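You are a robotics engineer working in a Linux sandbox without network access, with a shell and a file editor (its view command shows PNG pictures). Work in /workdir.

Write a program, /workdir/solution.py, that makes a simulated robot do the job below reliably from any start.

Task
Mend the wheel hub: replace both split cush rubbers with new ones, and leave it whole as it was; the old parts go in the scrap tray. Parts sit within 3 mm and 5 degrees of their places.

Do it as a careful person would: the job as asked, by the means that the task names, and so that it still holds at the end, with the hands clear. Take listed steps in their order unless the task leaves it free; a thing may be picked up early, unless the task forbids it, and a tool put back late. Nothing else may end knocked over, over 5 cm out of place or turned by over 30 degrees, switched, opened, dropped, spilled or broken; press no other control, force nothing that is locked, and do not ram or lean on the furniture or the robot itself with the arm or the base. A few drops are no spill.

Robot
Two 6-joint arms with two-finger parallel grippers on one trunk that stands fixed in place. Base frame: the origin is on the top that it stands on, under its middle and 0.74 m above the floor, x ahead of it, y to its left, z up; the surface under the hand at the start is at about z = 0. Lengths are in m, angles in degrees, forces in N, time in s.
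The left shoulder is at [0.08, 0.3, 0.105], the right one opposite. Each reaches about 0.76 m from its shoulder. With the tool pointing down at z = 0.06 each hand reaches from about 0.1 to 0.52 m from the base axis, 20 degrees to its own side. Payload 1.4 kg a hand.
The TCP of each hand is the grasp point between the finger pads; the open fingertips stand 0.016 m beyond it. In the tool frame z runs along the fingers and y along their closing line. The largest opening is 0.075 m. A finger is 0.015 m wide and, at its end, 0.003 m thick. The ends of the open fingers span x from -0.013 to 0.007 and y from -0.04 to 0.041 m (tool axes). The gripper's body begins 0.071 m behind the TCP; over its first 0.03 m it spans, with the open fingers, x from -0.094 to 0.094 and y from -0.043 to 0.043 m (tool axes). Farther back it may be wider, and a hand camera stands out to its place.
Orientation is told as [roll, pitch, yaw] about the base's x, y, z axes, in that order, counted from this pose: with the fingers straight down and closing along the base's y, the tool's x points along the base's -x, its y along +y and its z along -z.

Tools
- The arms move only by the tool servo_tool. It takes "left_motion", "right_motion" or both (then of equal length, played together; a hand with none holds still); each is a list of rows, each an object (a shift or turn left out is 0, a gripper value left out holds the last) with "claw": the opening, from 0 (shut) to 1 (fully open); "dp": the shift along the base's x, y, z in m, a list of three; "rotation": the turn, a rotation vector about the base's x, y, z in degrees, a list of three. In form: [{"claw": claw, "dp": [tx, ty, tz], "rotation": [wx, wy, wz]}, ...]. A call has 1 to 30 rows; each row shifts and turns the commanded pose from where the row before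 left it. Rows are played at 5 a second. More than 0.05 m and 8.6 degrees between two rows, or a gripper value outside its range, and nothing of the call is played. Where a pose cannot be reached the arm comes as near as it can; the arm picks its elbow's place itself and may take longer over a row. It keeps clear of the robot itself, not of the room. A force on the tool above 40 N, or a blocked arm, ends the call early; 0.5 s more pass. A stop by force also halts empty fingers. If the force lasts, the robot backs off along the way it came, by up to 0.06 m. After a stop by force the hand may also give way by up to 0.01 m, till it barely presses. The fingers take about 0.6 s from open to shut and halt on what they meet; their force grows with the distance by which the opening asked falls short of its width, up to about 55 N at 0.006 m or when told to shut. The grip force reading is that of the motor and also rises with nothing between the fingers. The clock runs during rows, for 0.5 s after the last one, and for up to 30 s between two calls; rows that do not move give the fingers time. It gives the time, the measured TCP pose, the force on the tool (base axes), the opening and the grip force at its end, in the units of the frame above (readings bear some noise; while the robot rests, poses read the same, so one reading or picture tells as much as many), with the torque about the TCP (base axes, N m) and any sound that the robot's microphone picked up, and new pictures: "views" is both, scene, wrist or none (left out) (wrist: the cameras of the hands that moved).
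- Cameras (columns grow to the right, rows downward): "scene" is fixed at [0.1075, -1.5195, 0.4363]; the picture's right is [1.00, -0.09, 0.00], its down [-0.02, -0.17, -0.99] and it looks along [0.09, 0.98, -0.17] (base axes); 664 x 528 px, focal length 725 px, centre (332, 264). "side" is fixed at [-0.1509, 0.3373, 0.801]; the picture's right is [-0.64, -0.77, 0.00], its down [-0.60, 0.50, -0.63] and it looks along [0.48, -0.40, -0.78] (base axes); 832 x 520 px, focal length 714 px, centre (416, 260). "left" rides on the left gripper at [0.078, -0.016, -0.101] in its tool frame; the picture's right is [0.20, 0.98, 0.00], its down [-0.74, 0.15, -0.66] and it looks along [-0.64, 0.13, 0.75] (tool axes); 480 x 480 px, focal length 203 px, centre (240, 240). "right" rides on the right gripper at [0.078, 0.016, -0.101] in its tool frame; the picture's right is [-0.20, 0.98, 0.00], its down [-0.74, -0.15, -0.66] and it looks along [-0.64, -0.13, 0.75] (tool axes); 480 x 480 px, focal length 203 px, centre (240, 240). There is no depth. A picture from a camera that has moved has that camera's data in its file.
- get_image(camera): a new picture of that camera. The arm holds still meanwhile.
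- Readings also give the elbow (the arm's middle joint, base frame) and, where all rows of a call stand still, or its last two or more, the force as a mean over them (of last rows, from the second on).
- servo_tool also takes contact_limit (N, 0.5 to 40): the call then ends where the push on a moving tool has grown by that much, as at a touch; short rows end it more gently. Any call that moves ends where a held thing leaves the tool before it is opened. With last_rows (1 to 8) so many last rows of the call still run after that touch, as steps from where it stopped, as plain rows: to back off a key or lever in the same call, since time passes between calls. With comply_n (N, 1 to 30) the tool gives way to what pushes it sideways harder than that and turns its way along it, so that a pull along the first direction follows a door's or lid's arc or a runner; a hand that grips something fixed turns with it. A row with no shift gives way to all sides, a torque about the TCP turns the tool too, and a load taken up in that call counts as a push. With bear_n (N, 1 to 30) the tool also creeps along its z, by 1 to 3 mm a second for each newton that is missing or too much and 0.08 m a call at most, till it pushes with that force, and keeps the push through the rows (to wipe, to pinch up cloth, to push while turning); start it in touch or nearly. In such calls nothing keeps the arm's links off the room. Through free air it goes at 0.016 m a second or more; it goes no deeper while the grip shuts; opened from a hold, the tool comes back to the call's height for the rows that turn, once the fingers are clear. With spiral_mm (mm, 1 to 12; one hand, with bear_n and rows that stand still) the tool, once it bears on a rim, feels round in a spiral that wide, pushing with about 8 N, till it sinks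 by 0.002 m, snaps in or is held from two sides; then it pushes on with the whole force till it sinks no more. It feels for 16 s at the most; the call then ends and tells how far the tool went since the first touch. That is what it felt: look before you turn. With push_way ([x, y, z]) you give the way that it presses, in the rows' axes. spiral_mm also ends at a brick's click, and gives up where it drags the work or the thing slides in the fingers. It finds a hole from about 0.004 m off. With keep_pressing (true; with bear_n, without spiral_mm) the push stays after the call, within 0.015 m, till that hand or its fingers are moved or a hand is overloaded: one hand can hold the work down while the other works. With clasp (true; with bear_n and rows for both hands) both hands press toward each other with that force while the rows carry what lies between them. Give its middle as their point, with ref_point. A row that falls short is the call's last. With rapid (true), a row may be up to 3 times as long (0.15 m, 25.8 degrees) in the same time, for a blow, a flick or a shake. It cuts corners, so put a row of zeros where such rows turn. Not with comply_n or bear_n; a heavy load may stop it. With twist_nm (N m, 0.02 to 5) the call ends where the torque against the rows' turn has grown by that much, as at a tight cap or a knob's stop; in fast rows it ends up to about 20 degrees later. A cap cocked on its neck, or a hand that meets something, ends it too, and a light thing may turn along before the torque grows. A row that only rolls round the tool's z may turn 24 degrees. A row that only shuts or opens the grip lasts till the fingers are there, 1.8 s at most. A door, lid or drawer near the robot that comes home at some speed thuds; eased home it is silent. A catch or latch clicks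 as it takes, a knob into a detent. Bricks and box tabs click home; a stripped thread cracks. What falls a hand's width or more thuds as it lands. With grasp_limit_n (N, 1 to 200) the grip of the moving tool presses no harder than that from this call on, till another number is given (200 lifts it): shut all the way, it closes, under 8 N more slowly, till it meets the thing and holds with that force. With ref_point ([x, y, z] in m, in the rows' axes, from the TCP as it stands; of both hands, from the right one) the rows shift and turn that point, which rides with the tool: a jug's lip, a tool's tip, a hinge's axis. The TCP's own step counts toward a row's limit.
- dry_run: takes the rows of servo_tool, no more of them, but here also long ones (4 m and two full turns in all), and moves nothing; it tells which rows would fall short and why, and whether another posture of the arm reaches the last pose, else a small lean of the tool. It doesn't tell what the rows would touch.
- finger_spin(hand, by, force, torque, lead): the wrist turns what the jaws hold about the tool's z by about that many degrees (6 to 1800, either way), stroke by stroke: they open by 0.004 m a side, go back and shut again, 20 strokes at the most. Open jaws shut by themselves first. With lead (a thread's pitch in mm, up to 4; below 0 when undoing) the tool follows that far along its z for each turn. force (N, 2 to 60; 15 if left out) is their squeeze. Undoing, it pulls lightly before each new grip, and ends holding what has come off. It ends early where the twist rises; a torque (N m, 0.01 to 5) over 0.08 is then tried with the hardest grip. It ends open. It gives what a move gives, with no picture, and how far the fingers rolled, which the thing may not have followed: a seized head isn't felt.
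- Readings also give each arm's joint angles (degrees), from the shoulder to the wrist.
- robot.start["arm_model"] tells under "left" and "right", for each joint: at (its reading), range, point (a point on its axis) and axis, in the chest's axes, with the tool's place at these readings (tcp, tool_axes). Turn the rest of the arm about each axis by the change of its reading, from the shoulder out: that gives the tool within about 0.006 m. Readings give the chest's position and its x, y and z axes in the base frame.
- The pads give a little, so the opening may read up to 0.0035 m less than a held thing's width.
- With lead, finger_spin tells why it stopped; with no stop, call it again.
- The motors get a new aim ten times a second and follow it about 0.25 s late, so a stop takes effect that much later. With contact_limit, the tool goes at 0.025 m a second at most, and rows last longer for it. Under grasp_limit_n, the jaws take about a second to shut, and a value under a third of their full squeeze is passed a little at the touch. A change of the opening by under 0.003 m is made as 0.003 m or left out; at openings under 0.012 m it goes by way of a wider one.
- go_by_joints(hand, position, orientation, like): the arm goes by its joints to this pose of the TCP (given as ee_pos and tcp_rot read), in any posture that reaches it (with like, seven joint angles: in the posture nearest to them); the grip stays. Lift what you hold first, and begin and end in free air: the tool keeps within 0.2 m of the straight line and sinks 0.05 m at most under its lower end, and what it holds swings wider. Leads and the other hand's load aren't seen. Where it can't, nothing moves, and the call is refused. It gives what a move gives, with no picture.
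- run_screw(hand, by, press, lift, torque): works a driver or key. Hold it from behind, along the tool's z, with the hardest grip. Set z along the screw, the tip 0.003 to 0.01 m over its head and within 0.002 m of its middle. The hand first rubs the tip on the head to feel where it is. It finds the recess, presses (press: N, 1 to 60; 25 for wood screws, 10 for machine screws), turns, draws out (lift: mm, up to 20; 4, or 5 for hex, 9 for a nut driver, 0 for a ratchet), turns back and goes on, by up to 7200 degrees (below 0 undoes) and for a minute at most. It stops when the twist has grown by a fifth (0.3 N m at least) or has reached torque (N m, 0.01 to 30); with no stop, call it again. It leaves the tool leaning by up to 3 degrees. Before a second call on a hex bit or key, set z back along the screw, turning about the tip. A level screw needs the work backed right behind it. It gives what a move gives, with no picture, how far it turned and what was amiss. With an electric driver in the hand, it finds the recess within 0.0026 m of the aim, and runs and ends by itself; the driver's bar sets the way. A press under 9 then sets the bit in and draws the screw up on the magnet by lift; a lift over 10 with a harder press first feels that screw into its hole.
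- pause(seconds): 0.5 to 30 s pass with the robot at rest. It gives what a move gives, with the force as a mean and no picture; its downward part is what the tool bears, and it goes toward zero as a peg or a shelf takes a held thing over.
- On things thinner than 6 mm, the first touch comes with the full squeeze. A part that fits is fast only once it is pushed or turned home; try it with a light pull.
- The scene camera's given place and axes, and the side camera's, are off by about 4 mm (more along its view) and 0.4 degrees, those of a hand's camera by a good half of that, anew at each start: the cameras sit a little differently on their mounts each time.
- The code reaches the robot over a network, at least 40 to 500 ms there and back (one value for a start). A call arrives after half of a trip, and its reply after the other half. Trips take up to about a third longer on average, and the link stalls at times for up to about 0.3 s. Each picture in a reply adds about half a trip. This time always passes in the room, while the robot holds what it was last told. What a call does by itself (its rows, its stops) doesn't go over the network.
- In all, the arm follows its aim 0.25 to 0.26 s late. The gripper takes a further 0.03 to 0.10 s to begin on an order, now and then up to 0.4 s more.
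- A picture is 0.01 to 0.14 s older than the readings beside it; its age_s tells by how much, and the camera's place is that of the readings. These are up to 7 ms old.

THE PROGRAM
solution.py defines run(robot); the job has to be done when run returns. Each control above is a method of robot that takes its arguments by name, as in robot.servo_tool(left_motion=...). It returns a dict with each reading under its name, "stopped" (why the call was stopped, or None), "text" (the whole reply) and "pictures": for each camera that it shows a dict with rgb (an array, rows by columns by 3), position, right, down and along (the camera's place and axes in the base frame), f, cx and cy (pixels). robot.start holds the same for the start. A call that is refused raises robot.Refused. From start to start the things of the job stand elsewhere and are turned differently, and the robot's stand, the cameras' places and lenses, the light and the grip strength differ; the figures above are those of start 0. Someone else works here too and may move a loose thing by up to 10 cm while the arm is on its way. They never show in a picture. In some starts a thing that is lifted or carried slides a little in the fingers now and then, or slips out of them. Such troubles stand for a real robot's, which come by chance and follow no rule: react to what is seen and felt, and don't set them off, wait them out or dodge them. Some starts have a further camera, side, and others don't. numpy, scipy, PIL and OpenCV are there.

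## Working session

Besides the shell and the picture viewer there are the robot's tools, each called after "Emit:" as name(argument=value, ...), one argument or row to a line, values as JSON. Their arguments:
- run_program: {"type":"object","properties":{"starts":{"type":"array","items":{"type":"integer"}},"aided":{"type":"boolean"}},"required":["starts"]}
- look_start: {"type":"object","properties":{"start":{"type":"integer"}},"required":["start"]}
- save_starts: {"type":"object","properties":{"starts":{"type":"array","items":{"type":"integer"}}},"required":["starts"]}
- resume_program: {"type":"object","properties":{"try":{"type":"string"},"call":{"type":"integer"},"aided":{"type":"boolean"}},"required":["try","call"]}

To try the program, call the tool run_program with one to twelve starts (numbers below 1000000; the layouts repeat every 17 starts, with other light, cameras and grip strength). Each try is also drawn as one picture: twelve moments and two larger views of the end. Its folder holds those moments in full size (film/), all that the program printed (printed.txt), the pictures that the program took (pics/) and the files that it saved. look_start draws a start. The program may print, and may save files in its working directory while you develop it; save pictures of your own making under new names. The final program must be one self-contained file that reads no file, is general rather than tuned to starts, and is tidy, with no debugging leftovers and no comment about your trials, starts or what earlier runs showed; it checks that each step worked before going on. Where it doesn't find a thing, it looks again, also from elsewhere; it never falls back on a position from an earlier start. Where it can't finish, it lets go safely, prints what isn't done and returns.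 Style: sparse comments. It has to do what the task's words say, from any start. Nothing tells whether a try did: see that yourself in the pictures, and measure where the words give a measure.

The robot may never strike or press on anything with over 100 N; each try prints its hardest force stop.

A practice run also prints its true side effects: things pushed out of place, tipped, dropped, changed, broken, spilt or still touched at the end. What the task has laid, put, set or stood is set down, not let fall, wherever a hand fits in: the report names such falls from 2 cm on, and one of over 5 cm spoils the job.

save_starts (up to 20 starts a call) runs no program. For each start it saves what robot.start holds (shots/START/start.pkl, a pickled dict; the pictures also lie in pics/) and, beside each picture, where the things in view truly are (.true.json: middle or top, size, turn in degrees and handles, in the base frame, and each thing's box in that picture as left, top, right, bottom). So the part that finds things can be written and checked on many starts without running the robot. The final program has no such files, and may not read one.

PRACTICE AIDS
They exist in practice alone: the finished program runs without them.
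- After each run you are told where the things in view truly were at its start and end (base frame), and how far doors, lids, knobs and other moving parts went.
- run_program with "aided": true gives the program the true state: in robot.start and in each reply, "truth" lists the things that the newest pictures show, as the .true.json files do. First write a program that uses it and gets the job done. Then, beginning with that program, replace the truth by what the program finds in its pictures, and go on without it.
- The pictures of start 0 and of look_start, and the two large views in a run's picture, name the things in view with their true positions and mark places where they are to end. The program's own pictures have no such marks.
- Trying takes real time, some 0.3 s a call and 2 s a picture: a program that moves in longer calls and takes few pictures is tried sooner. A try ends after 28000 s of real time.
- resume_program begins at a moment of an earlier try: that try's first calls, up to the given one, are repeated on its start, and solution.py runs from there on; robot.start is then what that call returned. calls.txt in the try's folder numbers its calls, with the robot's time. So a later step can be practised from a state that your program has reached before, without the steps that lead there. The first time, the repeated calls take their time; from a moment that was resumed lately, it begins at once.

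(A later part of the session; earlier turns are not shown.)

```bash
cd /workdir && cat src/6_scene.py src/7_bench.py
```

```text
class Thing:
    def __init__(self, kind, T):
        self.kind, self.T, self.missing = kind, T, False

    def __str__(self):
        return self.kind + " rubber" * (self.kind in ("good", "split"))

    @property
    def middle(self):
        return apply(self.T, Z * (PLATE_Z if self.kind == "carrier" else RUBBER_H / 2))

    @property
    def balls(self):
        if self.kind == "carrier":
            return np.vstack([np.column_stack([P, np.full(len(P), radius)]) for P, radius in
                              ((ring(0.076, PLATE_Z - 0.003, 14), 0.01), (POCKETS + Z * (PIN_Z + 0.007), 0.007))])
        return np.array([(0, 0, RUBBER_H / 2, 0.019)])

    def distance(self, P):
        local = apply(inv(self.T), P)
        if self.kind == "carrier":
            return np.minimum(to_post(local, TIP_R, BOLT_Z), to_post(local, BOSS_R, SPACER_Z))
        if self.kind == "hub":
            return np.minimum(to_post(local, FLANGE_R, FLANGE_Z), to_post(local, RIM_R, PROUD_Z))
        if self.kind == "tray":
            return to_tray(local)
        if self.kind == "wall":
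            return -local[..., 1]
        if self.kind == "leaflet":
            return to_leaflet(local)
        return outside(norm(local[..., :2], axis=-1) - RUBBER_R, np.abs(local[..., 2] - RUBBER_H / 2) - RUBBER_H / 2)


class Planner:
    """Finds stances and routes that keep an arm clear of the things and of the robot."""

    def __init__(self, arms):
        self.arms, self.things = arms, []

    def gaps(self, arm, q, opening, skip=(), alone=False):
        """For each obstacle, how far the arm and its load stay from it in these postures."""
        hand = hand_balls(arm.side, opening)
        if arm.load is not None and arm.load not in skip:
            balls = arm.load.balls
            hand = np.vstack([hand, np.column_stack([apply(arm.hold, balls[:, :3]), balls[:, 3]])])
        P, radii = arm.chain.balls(q, hand)
        gaps = [P[..., 2], to_mast(P)]
        gaps += [thing.distance(P) for thing in self.things if thing not in skip and thing is not arm.load]
        other = self.arms[arm is self.arms[0]]
        centres, sizes = other.chain.balls(other.home if alone else other.q, hand_balls(other.side, OPEN))
        gaps.append((cdist(P.reshape(-1, 3), centres) - sizes).min(1).reshape(P.shape[:-1]) - 0.015)
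        gaps = [(gap - radii).min(-1) for gap in gaps]
        own = np.minimum(to_post(P - arm.nominal.base, 0.05, 0.15), to_rod(P, P[..., :1, :], P[..., 4:5, :], 0.035))
        return np.array(gaps + [(own - radii)[..., -len(hand):].min(-1)])

    def rate(self, arm, poses, heights, opening, skip=()):
        """The cost of working at each tool pose, coming straight down through these heights."""
        q = arm.chain.joints(pose(np.outer(heights, Z))[:, None] @ poses)
        margin = joint_margin(q).min(0)
        cost = ramp(margin, 10 * DEG, 0) + 0.3 * (q[0, :, 5] / 1.5) ** 2 + 0.4 * (q[0, :, 4] - np.pi / 2) ** 2
        cost += ramp(q[0, :, 2], 60 * DEG, 25 * DEG)
        cost[margin < 1.5 * DEG] = np.inf
        able = np.isfinite(cost)
        if able.any():
            gaps = self.gaps(arm, q[:, able], opening, skip, alone=True).min(1)
            cost[able] += np.where(gaps.min(0) > 0.001, 3 * (ramp(gaps[1:], 0.04, 0) ** 2).sum(0), np.inf)
        return cost

    def route(self, arm, goal, opening):
        """Postures that lead to the goal posture."""
        ends = np.array([arm.q, goal])
        T = arm.chain.tool(ends)
        inward = unit((arm.chain.base - T[:, :3, 3]) * (1, 1, 0))
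        shifts = lattice([0, 0.04, 0.08, 0.14], [0, 0.06, 0.14])
        vias = arm.chain.joints(pose(shifts[:, :1, None] * Z + shifts[:, 1:, None] * inward) @ T)
        vias = within_range(vias)
        vias[0] = ends
        least = np.minimum(self.gaps(arm, ends, opening).min(1) - 0.003, 0.008)

        def cost(a, b, n):
            q = np.linspace(a, b, n)
            gaps = self.gaps(arm, q, opening)
            length = norm(np.diff(arm.chain.tool(q)[..., :3, 3], axis=0), axis=-1).sum(0) + 0.1 * norm(b - a, axis=-1)
            near = (ramp(gaps, 0.045, 0) ** 2).sum(0).mean(0)
            return np.where((gaps.min(1).T > least).all(-1).T, length * (1 + 25 * near), np.inf)

        first, last = (cost(np.broadcast_to(ends[i], vias[:, i].shape), vias[:, i], 9) for i in (0, 1))
        total = first[:, None] + cost(*np.broadcast_arrays(vias[:, None, 0], vias[None, :, 1]), 25) + last
        if not np.isfinite(total.min()):
            return None
        i, j = np.unravel_index(total.argmin(), total.shape)
        say("      route", shifts[i], shifts[j], round(total.min(), 2))  # dbg
        return [vias[i, 0]] * bool(i) + [vias[j, 1]] * bool(j) + [goal]


PERCHES = [(40, 0.22, 0.22, 25), (45, 0.17, 0.18, 5), (-25, 0.17, 0.18, 10), (95, 0.15, 0.18, 5),
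           (5, 0.22, 0.22, 25), (70, 0.22, 0.22, 25), (-95, 0.15, 0.18, 5)]
YAWS = np.arange(-180, 180, 10) * DEG


class Bench(Planner):
    """What is known of the things on the bench, and the ways of looking at them."""

    def __init__(self, robot):
        super().__init__([Arm(robot, "left"), Arm(robot, "right")])
        self.robot, self.calibration = robot, Calibration(self.arms)
        self.hub = self.carrier = self.tray = self.leaflet = None
        self.bare = np.zeros(BENCH.shape[:2], bool)
        self.kinds, self.closed = [None] * 5, True

    def add(self, kind, T):
        self.things.append(Thing(kind, T))
        return self.things[-1]

    def seat(self, pocket):
        return self.hub.T @ pose(POCKETS[pocket] + Z * SEAT_Z)

    def in_tray(self, place):
        return (np.abs(apply(inv(self.tray.T), place)[:2]) < TRAY_HALF).all()

    def scrapped(self):
        return [thing for thing in self.lying("split") if self.in_tray(thing.middle)]

    def lying(self, kind):
        return [thing for thing in self.things if thing.kind == kind and all(thing is not arm.load for arm in self.arms)]

    def loose(self, kind):
        return [thing for thing in self.lying(kind) if thing not in self.scrapped()]

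    def free(self, place):
        P = np.r_[place, 0.005]
        bases = any(abs(P[0] - arm.nominal.base[0]) < 0.05 and abs(P[1] - arm.nominal.base[1]) < 0.115 for arm in self.arms)
        return not bases and to_mast(P) > 0.01 and all(thing.distance(P) > 0.005 for thing in self.things)

    def travel(self, arm, q, opening=None, look=True):
        route = self.route(arm, q, max(arm.width, opening or 0))
        if route is None:
            raise Retry("there is no clear way for the arm")
        arm.follow(route, opening=None if arm.load else opening, look=look)
        if norm((arm.read - arm.nominal.tool(q))[:3, 3]) > 0.02:
            raise Retry("the arm did not get where it was sent")

    def hover(self, arm, goal, height, opening=None, look=True):
        other = self.arms[arm is self.arms[0]]
        if norm(other.q - other.home) > 0.15:
            self.travel(other, other.home, look=False)
        self.travel(arm, within_range(arm.chain.joints(raised(goal, height))), opening, look)

    def look_round(self, wanted, found, views=(), perches=PERCHES):
        """Look from more and more places until the views show what is wanted."""
        views = list(views)
        for perch in perches:
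            for arm in self.arms:
                q = arm.chain.perch(*perch)
                if self.gaps(arm, q, OPEN, alone=True).min() > 0.02:
                    try:
                        self.hover(arm, arm.chain.tool(q), 0, OPEN)
                        views.append(arm.look())
                    except Dropped:
                        raise
                    except Retry as trouble:
                        say("    perch", trouble)  # dbg
                        continue
            self.bare |= bare_bench(views)
            if found(views):
                return views
        raise Stuck(f"the {wanted} is not to be seen")

    def survey(self):
        fixed = [View(picture) for name, picture in self.robot.start["pictures"].items() if name not in ("left", "right")]
        first, views = [arm.look() for arm in self.arms], []
        for arm in self.arms:
            up = within_range(arm.chain.joints(raised(arm.T, max(0, 0.16 - arm.T[2, 3]))))
            arm.follow([up, arm.chain.perch(0, *PERCHES[0][1:]), arm.chain.perch(*PERCHES[0])], look=True)
            views.append(arm.look())
        views = fixed + views
        wall = self.add("wall", pose(Y * (max(bench_end(bare_bench(views + first[:1])), 0.37) + 0.03)))
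        for arm in self.arms:
            homes = np.array([arm.chain.perch(azimuth, 0.2, 0.21, 25) for azimuth in range(-35, 20, 5)])
            centres, radii = arm.chain.balls(homes, hand_balls(arm.side, OPEN))
            arm.home = homes[np.argmax((wall.distance(centres) - radii).min(1) > 0.035)]
        say("  wall", wall.T[1, 3], self.arms[0].home / DEG)  # dbg
        if not self.spot_carrier(views):
            views = self.look_round("hub", self.spot_carrier, views, PERCHES[1:])
        for view in first + views:
            if view.arm:
                view.T = view.arm.chain.tool(view.q) @ view.mount
        self.leaflet = self.add("leaflet", find_leaflet(first + views[len(fixed):], self.hub.T))
        if not self.spot_tray(views):
            views = self.look_round("tray", self.spot_tray, views, PERCHES[1:])
        self.look_round("pair of new rubbers", lambda views: self.spot_loose(views, "good", 2), views, PERCHES[1:])

    def spot_carrier(self, views):
        first = self.carrier is None
        for height in (0,) if self.closed else (-PIN_Z, 0):
            for guess in spot(views, CARRIER_DISC, height):
                seen = False
                for view in views[-2:]:
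                    T = find_carrier(view, guess, (0.03, 0.06))
                    if T is not None:
                        seen, guess = True, self.calibration.learn(view, T, Z * PLATE_Z, PLATE_Z + height, unmoved=first)
                if seen:
                    if first:
                        self.carrier, self.hub = self.add("carrier", guess), self.add("hub", guess)
                    self.carrier.T = nearest_turn(guess, self.carrier.T)
                    if self.closed:
                        self.hub.T = self.carrier.T
                    return True
        return False

    def spot_hub(self, views):
        for guess, view in itertools.product(spot(views, HUB_DISC), views[-2:]):
            T = find_hub(view, guess, (0.03,))
            if T is not None:
                self.hub.T, self.kinds = nearest_turn(T, self.hub.T), [None] * 5
                return True
        return False

    def spot_tray(self, views):
        T = find_tray(views, self.tray.T if self.tray else None)
        if T is None:
            return False
        self.tray = self.tray or self.add("tray", T)
        T = T @ pose(R=spin(Z, np.pi * (T[:3, 0] @ self.tray.T[:3, 0] < 0)))
        for thing in self.scrapped():
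            thing.T = T @ inv(self.tray.T) @ thing.T
        self.tray.T = T
        return True

    def spot_loose(self, views, kind, count):
        """Note the rubbers of this kind that are on the bench; tells whether there are so many."""
        self.things = [thing for thing in self.things if thing not in self.loose(kind)]
        for place, score in spot_rubbers(views, kind):
            say("      spot", place, round(score, 2), self.free(place))  # dbg
            if score > 0.6 and self.free(place) and len(self.loose(kind)) < count:
                self.add(kind, upright(place))
        return len(self.loose(kind)) == count

    def see_carrier(self, arm, learn=True):
        view = arm.look()
        T = find_carrier(view, self.carrier.T)
        if T is None:
            self.carrier.missing = True
            raise Retry("the carrier is not in sight")
        if learn and view.share(apply(T, CARRIER)) > 0.6:
            T = self.calibration.learn(view, T, Z * PLATE_Z, PLATE_Z - PIN_Z * (not self.closed))
        say("      share", round(view.share(apply(T, CARRIER)), 2))  # dbg
        self.carrier.T = T
        if self.closed:
            self.hub.T = T
        return T

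    def see_hub(self, view):
        T = track_hub(view, self.hub.T, self.kinds) if any(self.kinds) else None
        if T is None:
            T = find_hub(view, self.hub.T)
            if T is None:
                self.hub.missing = True
                raise Retry("the hub is not in sight")
        self.hub.T = T if view.arm.load else self.calibration.learn(view, T, Z * FACE_Z, FACE_Z)
        return self.hub.T

    def see_rubber(self, arm, rubber):
        T = find_rubber(arm.look(), rubber.middle, rubber.kind, 0.13)
        if T is None:
            self.things.remove(rubber)
            raise Retry(f"the {rubber} is not in sight")
        return pose(apply(T, MIDDLE), turn(swing(rubber.T[:3, 2], T[:3, 2])) @ rubber.T[:3, :3]) @ pose(-MIDDLE)

    def see_load(self, arm):
        """Measure how the thing sits in the fingers. Gives the view with that thing marked as hidden."""
        view, guess = arm.look(), arm.T @ arm.hold
        if arm.load is self.carrier:
            T = find_carrier(view, guess, (0.015, 0.03))
            if T is None:
                raise Retry("the carrier is not seen in the fingers")
        else:
            P = squashed(arm)
            T, quality = track(view, arm.T @ arm.grasped, lambda eye: silhouette(eye, P, STEP[arm.load.kind]), MIDDLE,
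                               (6, 4, 3, 2, 2), (0.002, 0.002, 0.0008, 0.002, 0.002, 0.002))
            say("      held", round(quality, 2), (apply(inv(arm.T) @ T, MIDDLE) * 1000).round(1), (apply(arm.grasped, MIDDLE) * 1000).round(1))  # dbg
        view.cover(apply(T, CARRIER if arm.load is self.carrier else RUBBER * 1.05))
        arm.load.T, arm.hold = T, inv(arm.T) @ T
        say("      hold", brief(arm.hold), "world", brief(T))  # dbg
        return view


def squashed(arm):
    """The shape of the rubber that the fingers squeeze."""
    across = inv(arm.hold)[:3, 1]
    return RUBBER - np.outer(RUBBER @ across, across) * max(0, 1 - (arm.width + 0.0007) / (2 * RUBBER_R))
```

```bash
cd /workdir && cat src/8_job.py
```

```text
LEANS = np.array([0, 8, 16, 26, 38]) * DEG
RUBBER_GAP, CARRIER_GAP, GRIP_DEPTH = 0.042, 0.06, 0.0105
SOFT_GRIP, FULL_GRIP = 16, 200
NUDGES = np.array([(0, 0), (1, 0), (-1, 0), (0, 1), (0, -1), (2, 0), (-2, 0)]) * 0.0022
RELAY_COST = 4.0


def onto(tool, hold, target):
    """The tool pose, turned as little as can be, that stands a held rubber on the target."""
    T = pose(R=turn(swing((tool @ hold)[:3, 2], target[:3, 2]))) @ tool
    return pose(apply(target, MIDDLE) - apply(T @ hold, MIDDLE)) @ T


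def resting(hold, places, yaws):
    """Tool poses that rest a held rubber on these places, as upright as a lean of the tool allows."""
    lean = swing(DOWN @ hold[:3, 2], Z)
    R = turn(lean * min(1, LEANS[-1] / max(norm(lean), 1e-6)) * (norm(lean) < 70 * DEG)) @ DOWN
    tilt = norm(swing(R @ hold[:3, 2], Z))
    rise = RUBBER_H / 2 * np.cos(tilt) + RUBBER_R * np.sin(tilt)
    return (pose(places[:, None] + Z * rise, spin(Z, yaws) @ R) @ pose(-apply(hold, MIDDLE))).reshape(-1, 4, 4)


class Job(Bench):
    checked, last_look = False, np.zeros(3)

    def best(self, arm, poses, hover, opening, skip, extra=0.0):
        cost = self.rate(arm, poses, (0, hover), opening, skip) + extra
        return cost.min(), poses[cost.argmin()]

    def seize(self, arm, thing, grip, see, heights, opening, force):
        """Come down on a thing, looking at each height. grip is the tool pose for where it is thought to be."""
        local = inv(thing.T) @ grip
        self.hover(arm, grip, heights[0], opening)
        for height in heights[1:] + (0,):
            planned, thing.T = thing.T, see()
            if norm((thing.T - planned)[:3, 3]) > 0.02 or norm(rotvec(thing.T[:3, :3] @ planned[:3, :3].T)) > 15 * DEG:
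                raise Retry(f"the {thing} is not where it was thought to be")
            if height:
                arm.glide(raised(thing.T @ local, height), look=True)
        arm.settle(thing.T @ local, 0.0012, contact_limit=12)
        if norm((arm.T - thing.T @ local)[:3, 3]) > 0.004:
            raise Retry(f"the fingers did not get round the {thing}")
        arm.grip(0, force)
        arm.load = thing
        arm.hold = arm.grasped = inv(arm.T) @ thing.T
        if thing not in self.things:
            self.things.append(thing)

    def let_go(self, arm, rise):
        thing, arm.load = arm.load, None
        thing.T = arm.T @ arm.hold
        arm.grip(CARRIER_GAP if thing is self.carrier else RUBBER_GAP)
        arm.glide(raised(arm.T, rise), look=True)

    def take_carrier(self):
        T = self.carrier.T
        yaw, lean = lattice(yaw_of(T) + np.arange(40) * FIFTH / 8, LEANS).T
        grips = T @ stance(Z * 0.094, yaw - yaw_of(T), lean, TIP - 0.002 * X)
        over_hub = norm((T - self.hub.T)[:2, 3]) < 0.15
        options = []
        for arm in self.arms:
            cost = 4 * lean + 0.5 * np.abs(wrap(yaw - yaw_of(T) - np.pi, FIFTH))
            if self.checked:
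                cost += self.rate(arm, self.hub.T @ inv(T) @ grips, (0, 0.035), CARRIER_GAP, (self.hub, self.carrier))
            cost, grip = self.best(arm, grips, 0.04, CARRIER_GAP, (self.carrier, self.hub)[:1 + over_hub], cost)
            if np.isfinite(cost) and not self.checked:
                cost += self.parking(arm, inv(grip) @ T)[0]
            options.append((cost, arm, grip))
        cost, arm, grip = min(options, key=lambda option: option[0])
        say("  take carrier", arm.name, [round(float(o[0]), 2) for o in options], (arm.chain.joints(grip) / DEG).round())  # dbg
        if not np.isfinite(cost):
            raise Retry("no arm reaches the carrier")
        if self.checked:
            self.hover(arm, self.hub.T @ inv(T) @ grip, 0.025, OPEN)
            self.see_hub(arm.look())
        self.seize(arm, self.carrier, grip, lambda: self.see_carrier(arm), (0.05, 0.016), CARRIER_GAP, FULL_GRIP)
        self.closed = False
        goal = raised(arm.T, 0.036)
        arm.glide(goal, pace=0.006)
        say("  lift", arm.force)  # dbg
        arm.glide(goal, look=True)
        self.see_load(arm)

    def open_places(self, radius, spacing, skip):
        """Bare places on the bench for a thing of this radius, near the hub, and their costs."""
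        room = cv2.distanceTransform(self.bare.astype(np.uint8), cv2.DIST_L2, 5)[::spacing, ::spacing] * CELL
        P, room = BENCH[::spacing, ::spacing][room > radius], room[room > radius]
        gap = np.min([thing.distance(P) - (thing.kind == "good") * 0.025 for thing in self.things if thing is not skip], 0)
        cost = 3 * norm(P - self.hub.T[:3, 3], axis=1) + 2 * ramp(np.minimum(gap, room + 0.01), radius + 0.045, radius) ** 2
        order = np.argsort(cost)
        order = order[gap[order] > radius][:120]
        return P[order], cost[order]

    def parking(self, arm, hold):
        P, cost = self.open_places(0.09, 4, self.carrier)
        if not len(P):
            return np.inf, None
        out = np.arctan2(*(P - arm.chain.base)[:, 1::-1].T)
        yaw = out[:, None] + np.array([0, -30, 30, -60, 60]) * DEG - yaw_of(inv(hold) @ pose(R=DOWN))
        places = pose(P[:, None] - Z * PIN_Z, spin(Z, yaw)).reshape(-1, 4, 4)
        return self.best(arm, places @ inv(hold), 0.09, CARRIER_GAP, (self.carrier,), np.repeat(cost, 5))

    def park(self, arm):
        cost, goal = self.parking(arm, arm.hold)
        if not np.isfinite(cost):
            raise Retry("there is no room for the carrier")
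        place = goal @ arm.hold
        say("  park", brief(place), round(cost, 2))  # dbg
        self.hover(arm, goal, 0.045)
        self.see_load(arm)
        arm.glide(raised(place @ inv(arm.hold), 0.01))
        arm.glide(raised(place @ inv(arm.hold), -0.003), pace=0.004)
        self.let_go(arm, 0.06)
        self.see_carrier(arm)

    def inspect(self, arms=None):
        """Look at the open hub from above, from another side than the last time."""
        options = []
        for arm in arms or self.arms:
            goals = stance(apply(self.hub.T, Z * FACE_Z), YAWS, 20 * DEG, (0.033, 0, 0.09))
            stale = 3 * ramp(goals[:, :3, 0] @ self.last_look, 0.5, 1)
            cost, goal = self.best(arm, goals, 0, OPEN, (), stale)
            options.append((cost + norm((arm.T - goal)[:3, 3]), arm, goal))
        _, arm, goal = min(options, key=lambda option: option[0])
        self.last_look = goal[:3, 0]
        self.hover(arm, goal, 0, OPEN)
        view = arm.look()
        seen = pocket_kinds(view, self.see_hub(view))
        say("  pockets", seen, self.kinds)  # dbg
        self.kinds = [new or old for old, new in zip(self.kinds, seen)]
        return view

    def destinations(self, kind):
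        if kind == "good":
            return [self.seat(pocket) for pocket in range(5) if self.kinds[pocket] == "empty"]
        places = [self.tray.T @ pose((x, 0, TRAY_FLOOR)) for x in (0.028, -0.028, 0.042, -0.042)]
        return [T for T in places if all(thing.distance(T[:3, 3]) > 0.025 for thing in self.scrapped())][:2]

    def grasp(self, rubber, skip, targets):
        """The cheapest arm and tool pose for taking a rubber that is then to go to one of the targets."""
        axis = rubber.T[:3, 2]
        options = []
        for arm, lean in itertools.product(self.arms, LEANS):
            if abs(axis[2]) > 0.7:
                tip = Z * (RUBBER_H / 2 - GRIP_DEPTH + 0.004 * np.sin(lean))
                grips = pose(rubber.middle, turn(swing(Z, axis))) @ stance(tip, YAWS, lean, TIP)
                places = np.vstack([stance(apply(T, MIDDLE + tip), YAWS, lean, TIP) for T in targets])
                onward = self.best(arm, places, 0.045, RUBBER_GAP, (self.hub, rubber))[0] + 4 * lean
            else:
                yaw, tilt = lattice(np.arctan2(axis[1], axis[0]) + [0, np.pi], [lean, -lean]).T
                grips = stance(rubber.middle, yaw, tilt, 0.011 * Z)
                onward = 4 * (lean if rubber.kind == "split" else LEANS[-1] - lean)
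            cost, grip = self.best(arm, grips, 0.045, RUBBER_GAP, skip)
            options.append((cost + min(onward, RELAY_COST + lean), arm, grip))
        cost, arm, grip = min(options, key=lambda option: option[0])
        say("  grasp", rubber, arm.name, round(cost, 2), "lean", round(tilt_of(grip @ pose(R=DOWN)) / DEG), (arm.chain.joints(grip) / DEG).round())  # dbg
        if not np.isfinite(cost):
            raise Retry(f"no arm reaches the {rubber}")
        return arm, grip

    def pull(self, pocket):
        rubber = Thing(self.kinds[pocket], self.seat(pocket))
        arm, grip = self.grasp(rubber, (self.hub,), self.destinations(rubber.kind) or [rubber.T])

        def see():
            self.see_hub(arm.look())
            return self.seat(pocket)

        self.seize(arm, rubber, grip, see, (0.045, 0.016), RUBBER_GAP, FULL_GRIP)
        start, self.kinds[pocket] = arm.T, None
        for height in (0.005, 0.01, 0.015, 0.02):  # dbg
            arm.glide(raised(start, height), pace=0.005, touching=True, look=height == 0.01)  # dbg
        say("  pull", [r[1][arm.name + "_force"][2] for r in RECORDS[-4:]])  # dbg
        arm.glide(raised(start, 0.045), pace=0.006, touching=True, look=True)
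        self.kinds[pocket] = "empty"
        self.see_hub(self.see_load(arm))

    def pick(self, rubber):
        arm, grip = self.grasp(rubber, (rubber,), self.destinations(rubber.kind))
        if self.calibration.count(arm) < 3:
            self.inspect([arm])
        self.seize(arm, rubber, grip, lambda: self.see_rubber(arm, rubber), (0.09, 0.02), RUBBER_GAP, FULL_GRIP)
        arm.glide(raised(arm.T, 0.06), look=True)
        self.see_load(arm)

    def set_down(self, arm, goal):
        arm.glide(raised(goal, 0.035))
        arm.glide(raised(goal, 0.005))
        arm.glide(raised(goal, -0.003), pace=0.005, contact_limit=6)
        self.let_go(arm, 0.07)

    def set_aside(self, arm):
        rubber = arm.load
        P, cost = self.open_places(0.035, 5, rubber)
        goals = resting(arm.hold, P, YAWS[::3])
        cost, goal = self.best(arm, goals, 0.06, RUBBER_GAP, (rubber,), np.repeat(cost, len(YAWS[::3])))
        say("  set aside", brief(goal), round(cost, 2))  # dbg
        if not np.isfinite(cost):
            raise Retry(f"there is no room for the {rubber}")
        self.hover(arm, goal, 0.06, look=False)
        self.set_down(arm, goal)
        rubber.T = self.see_rubber(arm, rubber)

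    def dump(self, arm):
        rubber = arm.load

        def plan():
            places = np.array([T[:3, 3] for T in self.destinations("split")])
            goals = resting(arm.hold, places, YAWS)
            return self.best(arm, goals, 0.045, RUBBER_GAP, (rubber,), 0.5 * norm(goals[:, :3, 0] - arm.T[:3, 0], axis=1))

        cost, goal = plan()
        if not np.isfinite(cost):
            return self.set_aside(arm)
        self.hover(arm, goal, 0.07)
        before, hold = self.tray.T, arm.hold
        if not self.spot_tray([self.see_load(arm)]):
            self.tray.missing = True
            raise Retry("the tray is not in sight")
        if norm((self.tray.T - before)[:3, 3]) > 0.015 or abs(yaw_of(inv(before) @ self.tray.T)) > 10 * DEG:
            raise Retry("the tray is not where it was thought to be")
        self.set_down(arm, pose((self.tray.T - before)[:3, 3] + apply(goal @ hold, MIDDLE) - apply(goal @ arm.hold, MIDDLE)) @ goal)
        places = spot_rubbers([arm.look()], "split", "red")
        say("  in tray", [(place.round(3), round(score, 2)) for place, score in places], rubber.middle)  # dbg
        if not any(norm(place - rubber.middle[:2]) < 0.03 for place, _ in places):
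            self.things.remove(rubber)
            raise Retry("the split rubber is not seen in the tray")

    def insert(self, arm):
        pockets = [pocket for pocket in range(5) if self.kinds[pocket] == "empty"]
        lean = norm(swing(arm.hold[:3, 2], Z))
        options = [(*self.best(arm, resting(arm.hold, self.seat(pocket)[None, :3, 3], YAWS), 0.045, RUBBER_GAP,
                               (self.hub, arm.load)), pocket) for pocket in pockets]
        cost, goal, pocket = min(options, key=lambda option: option[0])
        say("  insert", pocket, round(cost, 2), round(lean / DEG))  # dbg
        if cost + 4 * lean > RELAY_COST + lean + 1:
            return self.set_aside(arm)

        def goal_now():
            before = self.hub.T
            if norm((self.see_hub(self.see_load(arm)) - before)[:3, 3]) > 0.02:
                raise Retry("the hub is not where it was thought to be")
            say("    in pocket frame", brief(inv(self.seat(pocket)) @ arm.load.T))  # dbg
            return onto(arm.T, arm.hold, self.seat(pocket))

        def height_now():
            view = arm.look()
            self.see_hub(view)
            return seat_height(view, pose(self.seat(pocket)[:3, 3], (arm.T @ arm.hold)[:3, :3]), squashed(arm))

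        self.hover(arm, goal, 0.05)
        arm.glide(raised(goal_now(), 0.026), look=True)
        for nudge in NUDGES:
            goal = pose(arm.T[:3, :2] @ nudge * (1, 1, 0)) @ goal_now()
            self.kinds[pocket] = None
            arm.settle(raised(goal, 0.018))
            arm.glide(raised(goal, 0.01), pace=0.004, look=True)
            before = height_now()
            arm.glide(raised(goal, 0.005), pace=0.003, touching=True, look=True)
            height = height_now()
            say("  entry", nudge, round(before * 1000, 1), round(height * 1000, 1), arm.force)  # dbg
            if height < before - 0.0007:
                break
            arm.glide(raised(goal, 0.024), touching=True, look=True)
            self.kinds[pocket] = "empty"
        else:
            return self.set_aside(arm)
        arm.grip(0, 35)
        for extra in (0.008, 0.011, 0.014):
            arm.glide(raised(goal, -extra), raised(goal, -0.001), pace=0.004, touching=True, look=True)
            height = height_now()
            say("  pushed", extra, round(height * 1000, 1), arm.force)  # dbg
            if height < 0.0006:
                break
        self.things.remove(arm.load)
        self.kinds[pocket] = "good"
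        self.let_go(arm, 0.03)
        view = arm.look()
        self.see_hub(view)
        say("  seat error", round(1000 * seat_height(view, self.seat(pocket)), 1))  # dbg

    def check_hub(self):
        view = self.inspect()
        say("  seat errors", [round(1000 * seat_height(view, self.seat(pocket)), 1) for pocket in range(5)])  # dbg
        self.checked = True

    def mount(self, arm):
        place = self.hub.T

        def pin_heights():
            self.see_load(arm)
            return apply(inv(place) @ self.carrier.T, POCKETS + Z * PIN_Z)[:, 2] - PIN_Z

        self.checked = False
        self.hover(arm, place @ inv(arm.hold), 0.035)
        for nudge in NUDGES:
            self.see_load(arm)
            goal = pose(arm.T[:3, :2] @ nudge * (1, 1, 0)) @ place @ inv(arm.hold)
            arm.settle(raised(goal, 0.025))
            arm.glide(raised(goal, 0.012), pace=0.004, look=True)
            heights = pin_heights()
            say("  mount", nudge, (heights * 1000).round(1), arm.force)  # dbg
            if heights.max() < 0.019:
                break
            arm.glide(raised(goal, 0.028), touching=True, look=True)
        for extra in (0.004, 0.007):
            if heights.max() > 0.019 or heights.max() < 0.0008:
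                break
            goal = pose((goal @ arm.hold - place)[:3, 3] * (0, 0, -1)) @ goal
            arm.glide(raised(goal, -extra), raised(goal, -0.002), pace=0.004, touching=True, look=True)
            heights = pin_heights()
            say("  pushed", extra, (heights * 1000).round(1), arm.force)  # dbg
        if np.abs(heights).max() > 0.003:
            arm.glide(raised(goal, 0.036), touching=True)
            raise Retry("the pins do not go into the rubbers")
        self.let_go(arm, 0.05)
        T = inv(place) @ self.see_carrier(arm, learn=False)
        say("  carrier", brief(T, PLATE_Z))  # dbg
        if abs(apply(T, Z * PLATE_Z)[2] - PLATE_Z) > 0.0025 or tilt_of(T) > 2.5 * DEG:
            raise Retry("the carrier does not sit home")
        self.checked = self.closed = True

    def step(self):
        """Do the next thing that is due."""
        arm = next((arm for arm in self.arms if arm.load), None)
        if arm and arm.load is self.carrier:
            return self.mount(arm) if self.checked else self.park(arm)
        for thing, found in ((self.carrier, self.spot_carrier), (self.hub, self.spot_hub), (self.tray, self.spot_tray)):
            if thing.missing:
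                self.look_round(thing, found)
                thing.missing = False
                return None
        if arm:
            return self.dump(arm) if arm.load.kind == "split" else self.insert(arm)
        if norm((self.carrier.T - self.hub.T)[:2, 3]) < 0.15:
            return self.take_carrier()
        if None in self.kinds:
            return self.inspect()
        if "split" in self.kinds:
            return self.pull(self.kinds.index("split"))
        for kind, count in (("split", 2 - len(self.scrapped())), ("good", self.kinds.count("empty"))):
            if count > 0 and not self.loose(kind):
                return self.look_round(f"{kind} rubber", lambda views: self.spot_loose(views, kind, count) or self.loose(kind))
            if count > 0:
                return self.pick(self.loose(kind)[0])
        return self.take_carrier() if self.checked else self.check_hub()

    def after_drop(self):
        arm = next(arm for arm in self.arms if arm.load)
        thing, arm.load = arm.load, None
        self.checked = False
        if thing is self.carrier:
            thing.missing = True
        else:
            self.things.remove(thing)
        arm.grip(CARRIER_GAP if thing is self.carrier else RUBBER_GAP)
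        arm.glide(raised(arm.T, 0.05), look=True)
        arm.look()

    def work(self):
        self.survey()
        troubles = 0
        while not (self.closed and self.checked):
            try:
                self.step()
            except Retry as trouble:
                say("!", self.arms[0].robot and len(RECORDS) - 2, trouble)  # dbg
                troubles += 1
                if troubles > 8:
                    raise Stuck(trouble)
                if isinstance(trouble, Dropped):
                    self.after_drop()
        for arm in self.arms:
            self.travel(arm, arm.home, look=False)


def run(robot):
    try:
        Job(robot).work()
    except Exception:
        import traceback
        say("!!", traceback.format_exc()[-230:])
    finish(robot)
```

```bash
cd /workdir && cat src/9_dbg.py e_ins.py; cat build.py ed.py sm.py lg.py
```

```text
import pickle, os, time
np.set_printoptions(precision=4, suppress=True, linewidth=200)
QUIET = ["      pocket"]
RECORDS, VIEWS, LINES = [], [], []
TRUTH = {}


def say(*a):
    LINES.append(" ".join(str(x) for x in a))
    if str(a[0]).startswith("!"):
        print(*a)


def brief(T, z=0.0):
    return f"{(apply(T, Z * z) * 1000).round(1)} rot {np.degrees(rotvec(T[:3, :3])).round(1)}"


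def record(arm, reply):
    RECORDS.append((arm.name, {k: v for k, v in reply.items() if k != "pictures"}))
    n = arm.name
    say(f"    [{len(RECORDS) - 2}] t {reply.get('time')} {n} {reply[n + '_ee_pos']} {reply[n + '_tcp_rot']} F {reply[n + '_force']} w {reply[n + '_gripper_width']} {reply[n + '_grasp_force']}",
        str(reply.get("stopped") or "")[:150], reply.get("sound") or "")
    if reply.get("stopped") and "as much as was asked" not in reply["stopped"] or reply.get("sound"):
        say("   note", len(RECORDS) - 2, str(reply.get("stopped"))[:160], reply.get("sound"))
    if reply.get("truth"):
        new = [f"{t['name'][:7]} {t['centre']} {t['yaw']} {t['tilt']}" for t in reply["truth"] if "centre" in t and any(k in t["name"] for k in ("cush", "carrier", "spacer", "wheel hub", "tray")) and "leaflet" not in t["name"]]
        fresh = [t for t in new if t not in TRUTH]
        TRUTH.update({t: 1 for t in new})
        if fresh:
            say("      TRUTH", "; ".join(fresh))


def keep(arm, view):
    VIEWS.append((len(RECORDS) - 2, arm.name, view, arm.T, arm.width))
    if len(VIEWS) > 12:
        flush(len(VIEWS) - 12)


def flush(upto):
    for i in range(upto):
        if VIEWS[i] is not None:
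            n, name, view, T, width = VIEWS[i]
            cv2.imwrite(f"o{n:03d}_{name}.jpg", overlay(view, 2, 3)[..., ::-1], [cv2.IMWRITE_JPEG_QUALITY, 85])
            KEPT.append(dict(n=n, name=name, T=view.T, tool=T, width=width, position=view.picture["position"]))
            VIEWS[i] = None


KEPT = []


def finish(robot):
    last = robot.get_image(camera="scene")
    END = last.get("truth")
    say("    END", END)
    flush(len(VIEWS))
    open("log.txt", "w").write("\n".join(LINES) + "\n")
    pickle.dump((RECORDS, KEPT), open("log.pkl", "wb"))


def overlay(view, k=2, last=3):
    im = cv2.resize(np.clip(255 * (np.asarray(view.picture["rgb"]) / 255) ** 0.8, 0, 255).astype(np.uint8), None, fx=k, fy=k, interpolation=cv2.INTER_CUBIC)
    hid = cv2.resize(view.open, None, fx=k, fy=k, interpolation=cv2.INTER_NEAREST) < 0.5
    im[..., 2][hid] = np.minimum(255, im[..., 2][hid].astype(int) + 45)
    for uv, ok in getattr(view, "drawn", [])[-last:]:
        for u, o in zip((uv + 0.5) * k - 0.5, ok):
            if np.abs(u).max() < 5000:
                cv2.circle(im, (int(round(u[0])), int(round(u[1]))), 1, (0, 255, 0) if o else (255, 0, 255), -1)
    return im


def tr(arm):
    for name, r in RECORDS[::-1][:1]:
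        for t in r.get("truth") or []:
            if t["name"] == "cush rubber" and norm(np.array(t["centre"]) - arm.load.middle) < 0.02:
                return f"z {t['centre'][2] * 1000 - 62:.0f} tilt {t['tilt']}"


def insert(self, arm):
    pockets = [pocket for pocket in range(5) if self.kinds[pocket] == "empty"]
    options = [(*self.best(arm, resting(arm.hold, self.seat(pocket)[None, :3, 3], YAWS), 0.045, RUBBER_GAP,
                           (self.hub, arm.load)), pocket) for pocket in pockets]
    cost, goal, pocket = min(options, key=lambda option: option[0])

    def offset(tag):
        self.see_hub(self.see_load(arm))
        e = arm.load.middle - apply(self.seat(pocket), MIDDLE)
        say("  ", tag, len(RECORDS) - 2, (np.r_[arm.T[:3, :2].T @ (e * (1, 1, 0)), e[2]] * 1000).round(1), tr(arm), arm.force[2])
        return e

    def shift(*steps, **options):
        here = arm.chain.tool(arm.aim)
        arm.glide(*(pose(step) @ here for step in steps), touching=True, look=True, **options)

    def line_up(want, e):
        for _ in range(4):
            d = want - e
            shift(d + 0.006 * Z, d, pace=0.004)
            self.kinds[pocket] = "empty"
            e = offset("up")
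            if norm((want - e)[:2]) < 0.0006:
                break
        return e

    def circle(radius, depth):
        here = arm.chain.tool(arm.aim)
        way = np.vstack([polar(radius * np.minimum(1, np.minimum(np.arange(15), 14 - np.arange(15)) / 2.0), np.arange(15) * 36 * DEG, -depth)])
        arm.play(arm.aim, arm.chain.joints(pose(way) @ here), look=True)

    self.hover(arm, goal, 0.045)
    offset("hover")
    arm.glide(raised(onto(arm.T, arm.hold, self.seat(pocket)), 0.024), look=True)
    e = offset("24")
    first = self.kinds.count("empty") == 2
    for dx, dy in ([(2.2, 0), (-2.2, 0), (3.2, 0)] if first else [(0, 2.5), (0, -4), (-3.2, 0)]) + [(0, 0)]:
        say("  == want", dx, dy)
        want = arm.T[:3, :2] @ (dx, dy) * (0.001, 0.001, 0) + 0.0175 * Z
        e = line_up(want, e)
        self.kinds[pocket] = None
        shift(Z * (0.011 - e[2]), pace=0.003)
        e = offset("down")
        if dx or dy:
            circle(0.0025, 0)
            e = offset("circle")
            shift(0.013 * Z, pace=0.005)
            e = offset("lift")
    for _ in range(6):
        shift(-Z * min(0.008, e[2] + 0.002), pace=0.004)
        e = offset("push")
        if e[2] < 0.0005 or arm.force[2] > 28:
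            break
    shift(Z * max(0, (arm.T - arm.chain.tool(arm.aim))[2, 3]), pace=0.004)
    offset("ease")
    self.things.remove(arm.load)
    self.kinds[pocket] = "good"
    self.let_go(arm, 0.03)
    view = arm.look()
    self.see_hub(view)
    say("  seat error", round(1000 * seat_height(view, self.seat(pocket)), 1))
    if not first:
        raise Stuck("end")


Job.insert = insert
import glob,sys
final=len(sys.argv)>1 and sys.argv[1]=='final'
out=''
for f in sorted(glob.glob('src/*.py')):
    if final and 'dbg' in f: continue
    out+=''.join(l for l in open(f) if not (final and l.rstrip().endswith('# dbg')))
if len(sys.argv)>1 and not final: out+=open(sys.argv[1]).read()
open('solution.py','w').write(out); compile(out,'solution.py','exec')
def sub(f,a,b,n=1):
    f=[x for x in __import__('glob').glob(f'src/{f}*')][0]
    s=open(f).read(); assert a in s,(f,a); open(f,'w').write(s.replace(a,b,n))
def between(f,a,b,new):
    f=[x for x in __import__('glob').glob(f'src/{f}*')][0]
    s=open(f).read(); i=s.index(a); j=s.index(b,i+1) if b else len(s); open(f,'w').write(s[:i]+new+s[j:])
import sys,glob,re
for pre in sys.argv[1:]:
  for d in sorted(glob.glob(f'runs/{pre}*'),key=lambda d:(d[:8],int(d.split('start')[1].split('_')[0]))):
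    print('==',d)
    for l in open(d+'/log.txt'):
        if not l.startswith('    '): print(re.sub(r' +',' ',l.rstrip()).replace('[ ','[').replace(', ',' ').replace('np.float64','').replace('array','')[:170])
import sys,re
run=sys.argv[1]; a=int(sys.argv[2]); b=int(sys.argv[3]); skip=sys.argv[4:] or ['offsets','route','glide off','spot']
n=-1
for l in open(run+'/log.txt' if '/' in run else __import__('glob').glob(f'runs/{run}*')[0]+'/log.txt'):
    m=re.match(r'    \[(-?\d+)\]',l)
    if m: n=int(m.group(1))
    if a<=n<=b and not any(l.strip().startswith(k) for k in skip): print(re.sub(r' +',' ',l.rstrip()).replace('[ ','[').replace(', ',' ')[:210])
```

```bash
cd /workdir && ls runs | tail -20 && python3 sm.py 015 | head -230
```

```text
006_start8
007_start0
008_start0
009_start0
010_start0
011_start0
012_start0
012_start1
013_start2
013_start3
013_start4
013_start5
014_start10
014_start11
014_start6
014_start7
014_start8
014_start9
015_start3
015_start8
== runs/015_start3
 wall 0.45800000000000085 [-10. -25.1492 104.9568 75.1924 90. -0. ]
 take carrier right [1.86 1.8] [50. 21. 83. 62. 94. 14.]
 lift [-1.3 -1.7 -8.4]
 park [250. -196. -56.] rot [-0. -0. -8.5] 0.66
 pockets ['good' 'split' 'good' 'split' 'good'] [None None None None None]
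 grasp split rubber left 1.03 lean 0 [51. 22. 87. 68. 89. -66.]
 pull [-5.9 -7.3 -4.4 -2.4]
 in tray [(([0.362 0.188]) (0.8))] [0.3629 0.1909 0.0174]
 grasp split rubber left 1.57 lean 0 [64. 24. 86. 68. 89. -93.]
 pull [-5.7 -12.6 -13.3 -13.4]
 in tray [(([0.362 0.256]) (0.82)) (([0.362 0.188]) (0.78))] [0.3604 0.2609 0.0173]
 grasp good rubber left 0.18 lean 0 [53. -2. 128. 52. 89. 5.]
 hover 59 [-1.4 -0.5 45.9] z 46 tilt 1 1.9
 24 60 [-0.5 0.4 23. ] z 23 tilt 0 -1.1
 == want 2.2 0
 up 61 [2.9 1.2 20.3] z 19 tilt 0 -0.2
 up 62 [2.5 0.4 15.7] z 15 tilt 0 0.8
 down 63 [1.8 0.3 13.1] z 13 tilt 1 4.8
 circle 64 [1.6 -0.2 12.8] z 12 tilt 0 2.5
 lift 65 [1.4 0. 24. ] z 24 tilt 0 -2.0
 == want -2.2 0
 up 66 [-1.2 0.4 17.1] z 17 tilt 0 0.9
 up 67 [-3.4 0.1 18. ] z 18 tilt 0 -0.9
 up 68 [-3. -0.3 17.1] z 17 tilt 0 0.3
 up 69 [-2.6 0.2 16.6] z 16 tilt 0 0.3
 down 70 [0.6 -3. 12.7] z 12 tilt 1 1.2
 circle 71 [0.7 0.6 11.6] z 11 tilt 1 -0.9
 lift 72 [0.3 1.4 24.3] z 24 tilt 1 -0.6
 == want 3.2 0
 up 73 [3.8 -2.2 19. ] z 18 tilt 1 0.9
 up 74 [2.6 0.7 17.7] z 16 tilt 1 1.0
 up 75 [3. -0.4 16.4] z 15 tilt 1 0.4
 down 76 [2.1 -0.3 13.1] z 13 tilt 1 6.1
 circle 77 [0.7 2.4 12.5] z 12 tilt 1 1.1
 lift 78 [1. 0.4 23. ] z 22 tilt 0 -2.7
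 == want 0 0
 up 79 [3. -2.9 17.6] z 17 tilt 0 0.2
 up 80 [-1.7 2.8 18.5] z 18 tilt 0 0.8
 up 81 [-0.6 -0.2 16.6] z 16 tilt 0 0.3
 up 82 [-0.7 -0.1 17.1] z 17 tilt 0 1.2
 down 83 [1.1 1. 13.3] z 12 tilt 0 0.5
 push 84 [0.8 -0.3 6.6] z 6 tilt 1 3.7
 push 85 [0.5 -0.2 2.5] z 2 tilt 1 11.6
 push 86 [0.9 -0.3 1.2] z 0 tilt 1 16.8
 push 87 [1.1 -0.4 1.4] z 0 tilt 2 21.9
 push 88 [0.8 -0.3 0.9] z 0 tilt 2 25.7
 push 89 [0.7 -0.3 0.9] z 0 tilt 2 27.2
 ease 90 [0.8 -0.2 1. ] z 0 tilt 1 8.6
 seat error 0.2
 grasp good rubber right 0.76 lean 0 [81. 31. 86. 65. 90. 72.]
 hover 100 [-5.4 -2. 44.6] z 44 tilt 0 0.6
 24 101 [-2.4 1.1 24.4] z 24 tilt 1 -0.7
 == want 0 2.5
 up 102 [2.4 4.4 18.5] z 18 tilt 1 0.1
 up 103 [2.5 3.7 16.7] z 17 tilt 1 1.5
 up 104 [-1.7 0.5 19.3] z 19 tilt 1 1.1
 up 105 [-1.3 1.6 16.7] z 17 tilt 1 -0.2
 down 106 [-0.4 1.2 12.4] z 12 tilt 1 3.2
 circle 107 [0.4 1.7 10.5] z 10 tilt 1 3.2
 lift 108 [0.2 2.8 21.4] z 21 tilt 1 -1.7
 == want 0 -4
 up 109 [0.7 -4.3 19.8] z 19 tilt 1 0.2
 up 110 [-0.6 -4. 17.4] z 17 tilt 1 0.5
 up 111 [-0.2 -4.8 16.5] z 16 tilt 1 1.7
 up 112 [-0.6 -4.1 18.9] z 19 tilt 1 -1.3
 down 113 [0.4 -3.6 12.5] z 12 tilt 1 4.8
 circle 114 [0.1 -2.1 10.1] z 10 tilt 1 0.6
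 lift 115 [0.3 -2.7 23. ] z 23 tilt 1 0.2
 == want -3.2 0
 up 116 [-2.4 -0.3 19. ] z 19 tilt 1 0.4
 up 117 [-3.1 -1.2 16.6] z 16 tilt 1 -1.0
 up 118 [-3.3 -0.1 18.1] z 18 tilt 1 1.3
 down 119 [-3.4 0.2 14.1] z 14 tilt 1 8.3
 circle 120 [-3.4 0.1 14.3] z 14 tilt 1 10.3
 lift 121 [-3.4 2.1 22.9] z 22 tilt 1 -1.6
 == want 0 0
 up 122 [-0.7 -1.9 17.5] z 17 tilt 1 0.7
 up 123 [0.5 0.9 19.2] z 19 tilt 1 0.3
 up 124 [2.5 -1.8 16.8] z 16 tilt 1 -0.8
 up 125 [-0.8 1.2 17.7] z 17 tilt 1 1.0
 down 126 [1.1 1.6 12.8] z 11 tilt 1 3.3
 push 127 [-0.9 1.2 5.7] z 6 tilt 1 9.1
 push 128 [0.1 1.7 0.8] z 0 tilt 1 13.3
 push 129 [0.1 1.7 0.7] z 0 tilt 1 18.7
 push 130 [0. 1.5 0.8] z 0 tilt 2 22.8
 push 131 [-0.1 1.5 0.7] z 0 tilt 2 24.5
 push 132 [0. 1.5 0.9] z 0 tilt 2 27.0
 ease 133 [0.3 1.8 0.8] z 0 tilt 2 4.7
 seat error 0.4
!! self.dump(arm) if arm.load.kind == "split" else self.insert(arm)
 File "solution.py" line 1637 in insert
<run_path>.Stuck: end

== runs/015_start8
 wall 0.6900000000000011 [-35. -25.1492 104.9568 75.1924 90. -0. ]
 take carrier left [0.64 3.39] [32. -8. 113. 66. 91. -5.]
 lift [-1.7 0.2 -8.9]
 park [170. 12. -56.] rot [0. 0. -39.1] 0.63
 pockets ['good' 'split' 'good' 'split' 'good'] [None None None None None]
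 grasp split rubber left 0.89 lean 0 [18. -7. 119. 60. 91. -2.]
 pull [-12.8 -13.2 -12.4 -13.6]
 in tray [(([0.242 0.516]) (0.77))] [0.2416 0.5141 0.0149]
 grasp split rubber left 1.24 lean 0 [43. -9. 121. 60. 91. 3.]
 pull [-10.3 -12.9 -13.2 -12.6]
 in tray [(([0.178 0.544]) (0.79)) (([0.246 0.516]) (0.7))] [0.177 0.5424 0.0152]
 grasp good rubber left 0.0 lean 0 [-6. 6. 117. 48. 91. 4.]
 hover 64 [-1.3 -1.1 46.2] z 47 tilt 1 0.8
 24 65 [0.7 -0.7 23.5] z 25 tilt 1 0.1
 == want 2.2 0
 up 66 [2.1 0.4 18.4] z 19 tilt 1 0.1
 down 67 [1.2 0.5 11.4] z 13 tilt 1 -1.4
 circle 68 [0.3 0.4 11.8] z 12 tilt 1 2.8
 lift 69 [0.3 0.1 23.1] z 25 tilt 1 -2.3
 == want -2.2 0
 up 70 [-0.6 0.2 18.3] z 20 tilt 1 0.2
 up 71 [-2.7 -0.2 17.6] z 19 tilt 1 0.2
 down 72 [-0.4 -2.8 11.2] z 13 tilt 1 0.2
 circle 73 [-0.4 4. 11.2] z 12 tilt 0 -2.1
 lift 74 [-3.9 1.3 22.6] z 24 tilt 0 -1.9
 == want 3.2 0
 up 75 [4.2 -0.4 18.5] z 20 tilt 0 0.2
 up 76 [4.3 -0.3 17.7] z 19 tilt 0 1.2
 up 77 [3.7 -0.5 19. ] z 20 tilt 0 0.8
 up 78 [3.3 -0. 17.1] z 18 tilt 0 1.4
 down 79 [2.4 0.2 12.5] z 14 tilt 0 8.2
 circle 80 [2.7 0.3 12.5] z 14 tilt 0 10.3
 lift 81 [1.3 -0.4 21. ] z 22 tilt 0 -1.3
 == want 0 0
 up 82 [0.7 -0.2 19.9] z 21 tilt 0 0.2
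 up 83 [2.9 1.8 16.9] z 18 tilt 1 0.1
 up 84 [-2.3 -1.2 17.7] z 19 tilt 0 0.1
 up 85 [-0.2 -0.5 18.1] z 19 tilt 0 -0.2
 down 86 [0.5 -0.9 12.1] z 12 tilt 0 0.6
 push 87 [-0.4 -0.1 5.8] z 7 tilt 0 12.3
 push 88 [0. 0.4 -0.6] z 1 tilt 0 15.5
 ease 89 [-0.2 0.3 -1.1] z 1 tilt 0 1.8
 seat error -0.5
 grasp good rubber left 0.02 lean 0 [-127. -15. 137. 50. 91. 22.]
 note 95 stopped in row 3 (left hand): the arm was blocked; the commanded pose is now the measured one None
 note 96 stopped in row 2 (left hand): the arm was blocked; the commanded pose is now the measured one None
 hover 99 [0.2 -0.4 45.8] z 47 tilt 0 0.5
 24 100 [1. 0.6 25.2] z 27 tilt 1 0.3
 == want 0 2.5
 up 101 [0.4 3.3 17.1] z 18 tilt 1 1.1
 up 102 [-1. 2.7 17. ] z 18 tilt 1 -0.4
 up 103 [3. 2.5 17.2] z 19 tilt 1 0.9
 up 104 [-3.1 2.3 17.7] z 19 tilt 1 1.3
 down 105 [0.2 3.1 11.2] z 13 tilt 1 0.5
 circle 106 [-0.3 3.7 10.9] z 12 tilt 1 0.8
 lift 107 [-3.3 2.2 22.8] z 24 tilt 1 -0.4
 == want 0 -4
 up 108 [0.2 -4.2 19.1] z 21 tilt 1 0.4
 down 109 [0.8 -4.3 12.5] z 14 tilt 1 7.4
 circle 110 [1. -4.2 12.6] z 14 tilt 1 7.1
 lift 111 [-0.7 -4.9 22.6] z 24 tilt 1 -1.5
 == want -3.2 0
 up 112 [-2. -0.6 18.8] z 20 tilt 1 0.7
 up 113 [-3.2 0.1 17.4] z 19 tilt 1 0.3
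 down 114 [-0.5 -3.2 11.6] z 13 tilt 1 1.9
 circle 115 [-0.7 -3. 10.9] z 12 tilt 1 1.9
 lift 116 [-4. 0.6 22. ] z 23 tilt 1 -1.7
 == want 0 0
 up 117 [0.9 -0. 19. ] z 20 tilt 1 1.0
 up 118 [4. 1.1 17.9] z 19 tilt 1 0.4
 up 119 [-3.8 -1.1 17.2] z 18 tilt 1 0.1
 up 120 [0.5 -0.9 17.6] z 19 tilt 1 0.4
 down 121 [0.9 -1. 11.8] z 13 tilt 1 0.8
 push 122 [0.7 -0.8 11.6] z 12 tilt 1 24.2
 note 123 stopped in row 4 (left hand): the force on the tool passed its limit at 43 N (the readings are from after the stop); the commanded pose is now the measured one 
 note 124 stopped in row 4 (left hand): the force on the tool passed its limit at 43 N (the readings are from after the stop); the commanded pose is now the measured one 
 push 125 [-0.8 -0.7 7.9] z 10 tilt 1 9.3
 push 126 [-0.3 -1.1 2.8] z 4 tilt 2 17.0
 push 127 [-0.6 -1. -0.9] z 0 tilt 2 21.4
 ease 128 [-0.6 -1. -0.9] z 0 tilt 2 17.6
 seat error -0.5
!! self.dump(arm) if arm.load.kind == "split" else self.insert(arm)
 File "solution.py" line 1637 in insert
<run_path>.Stuck: end
```

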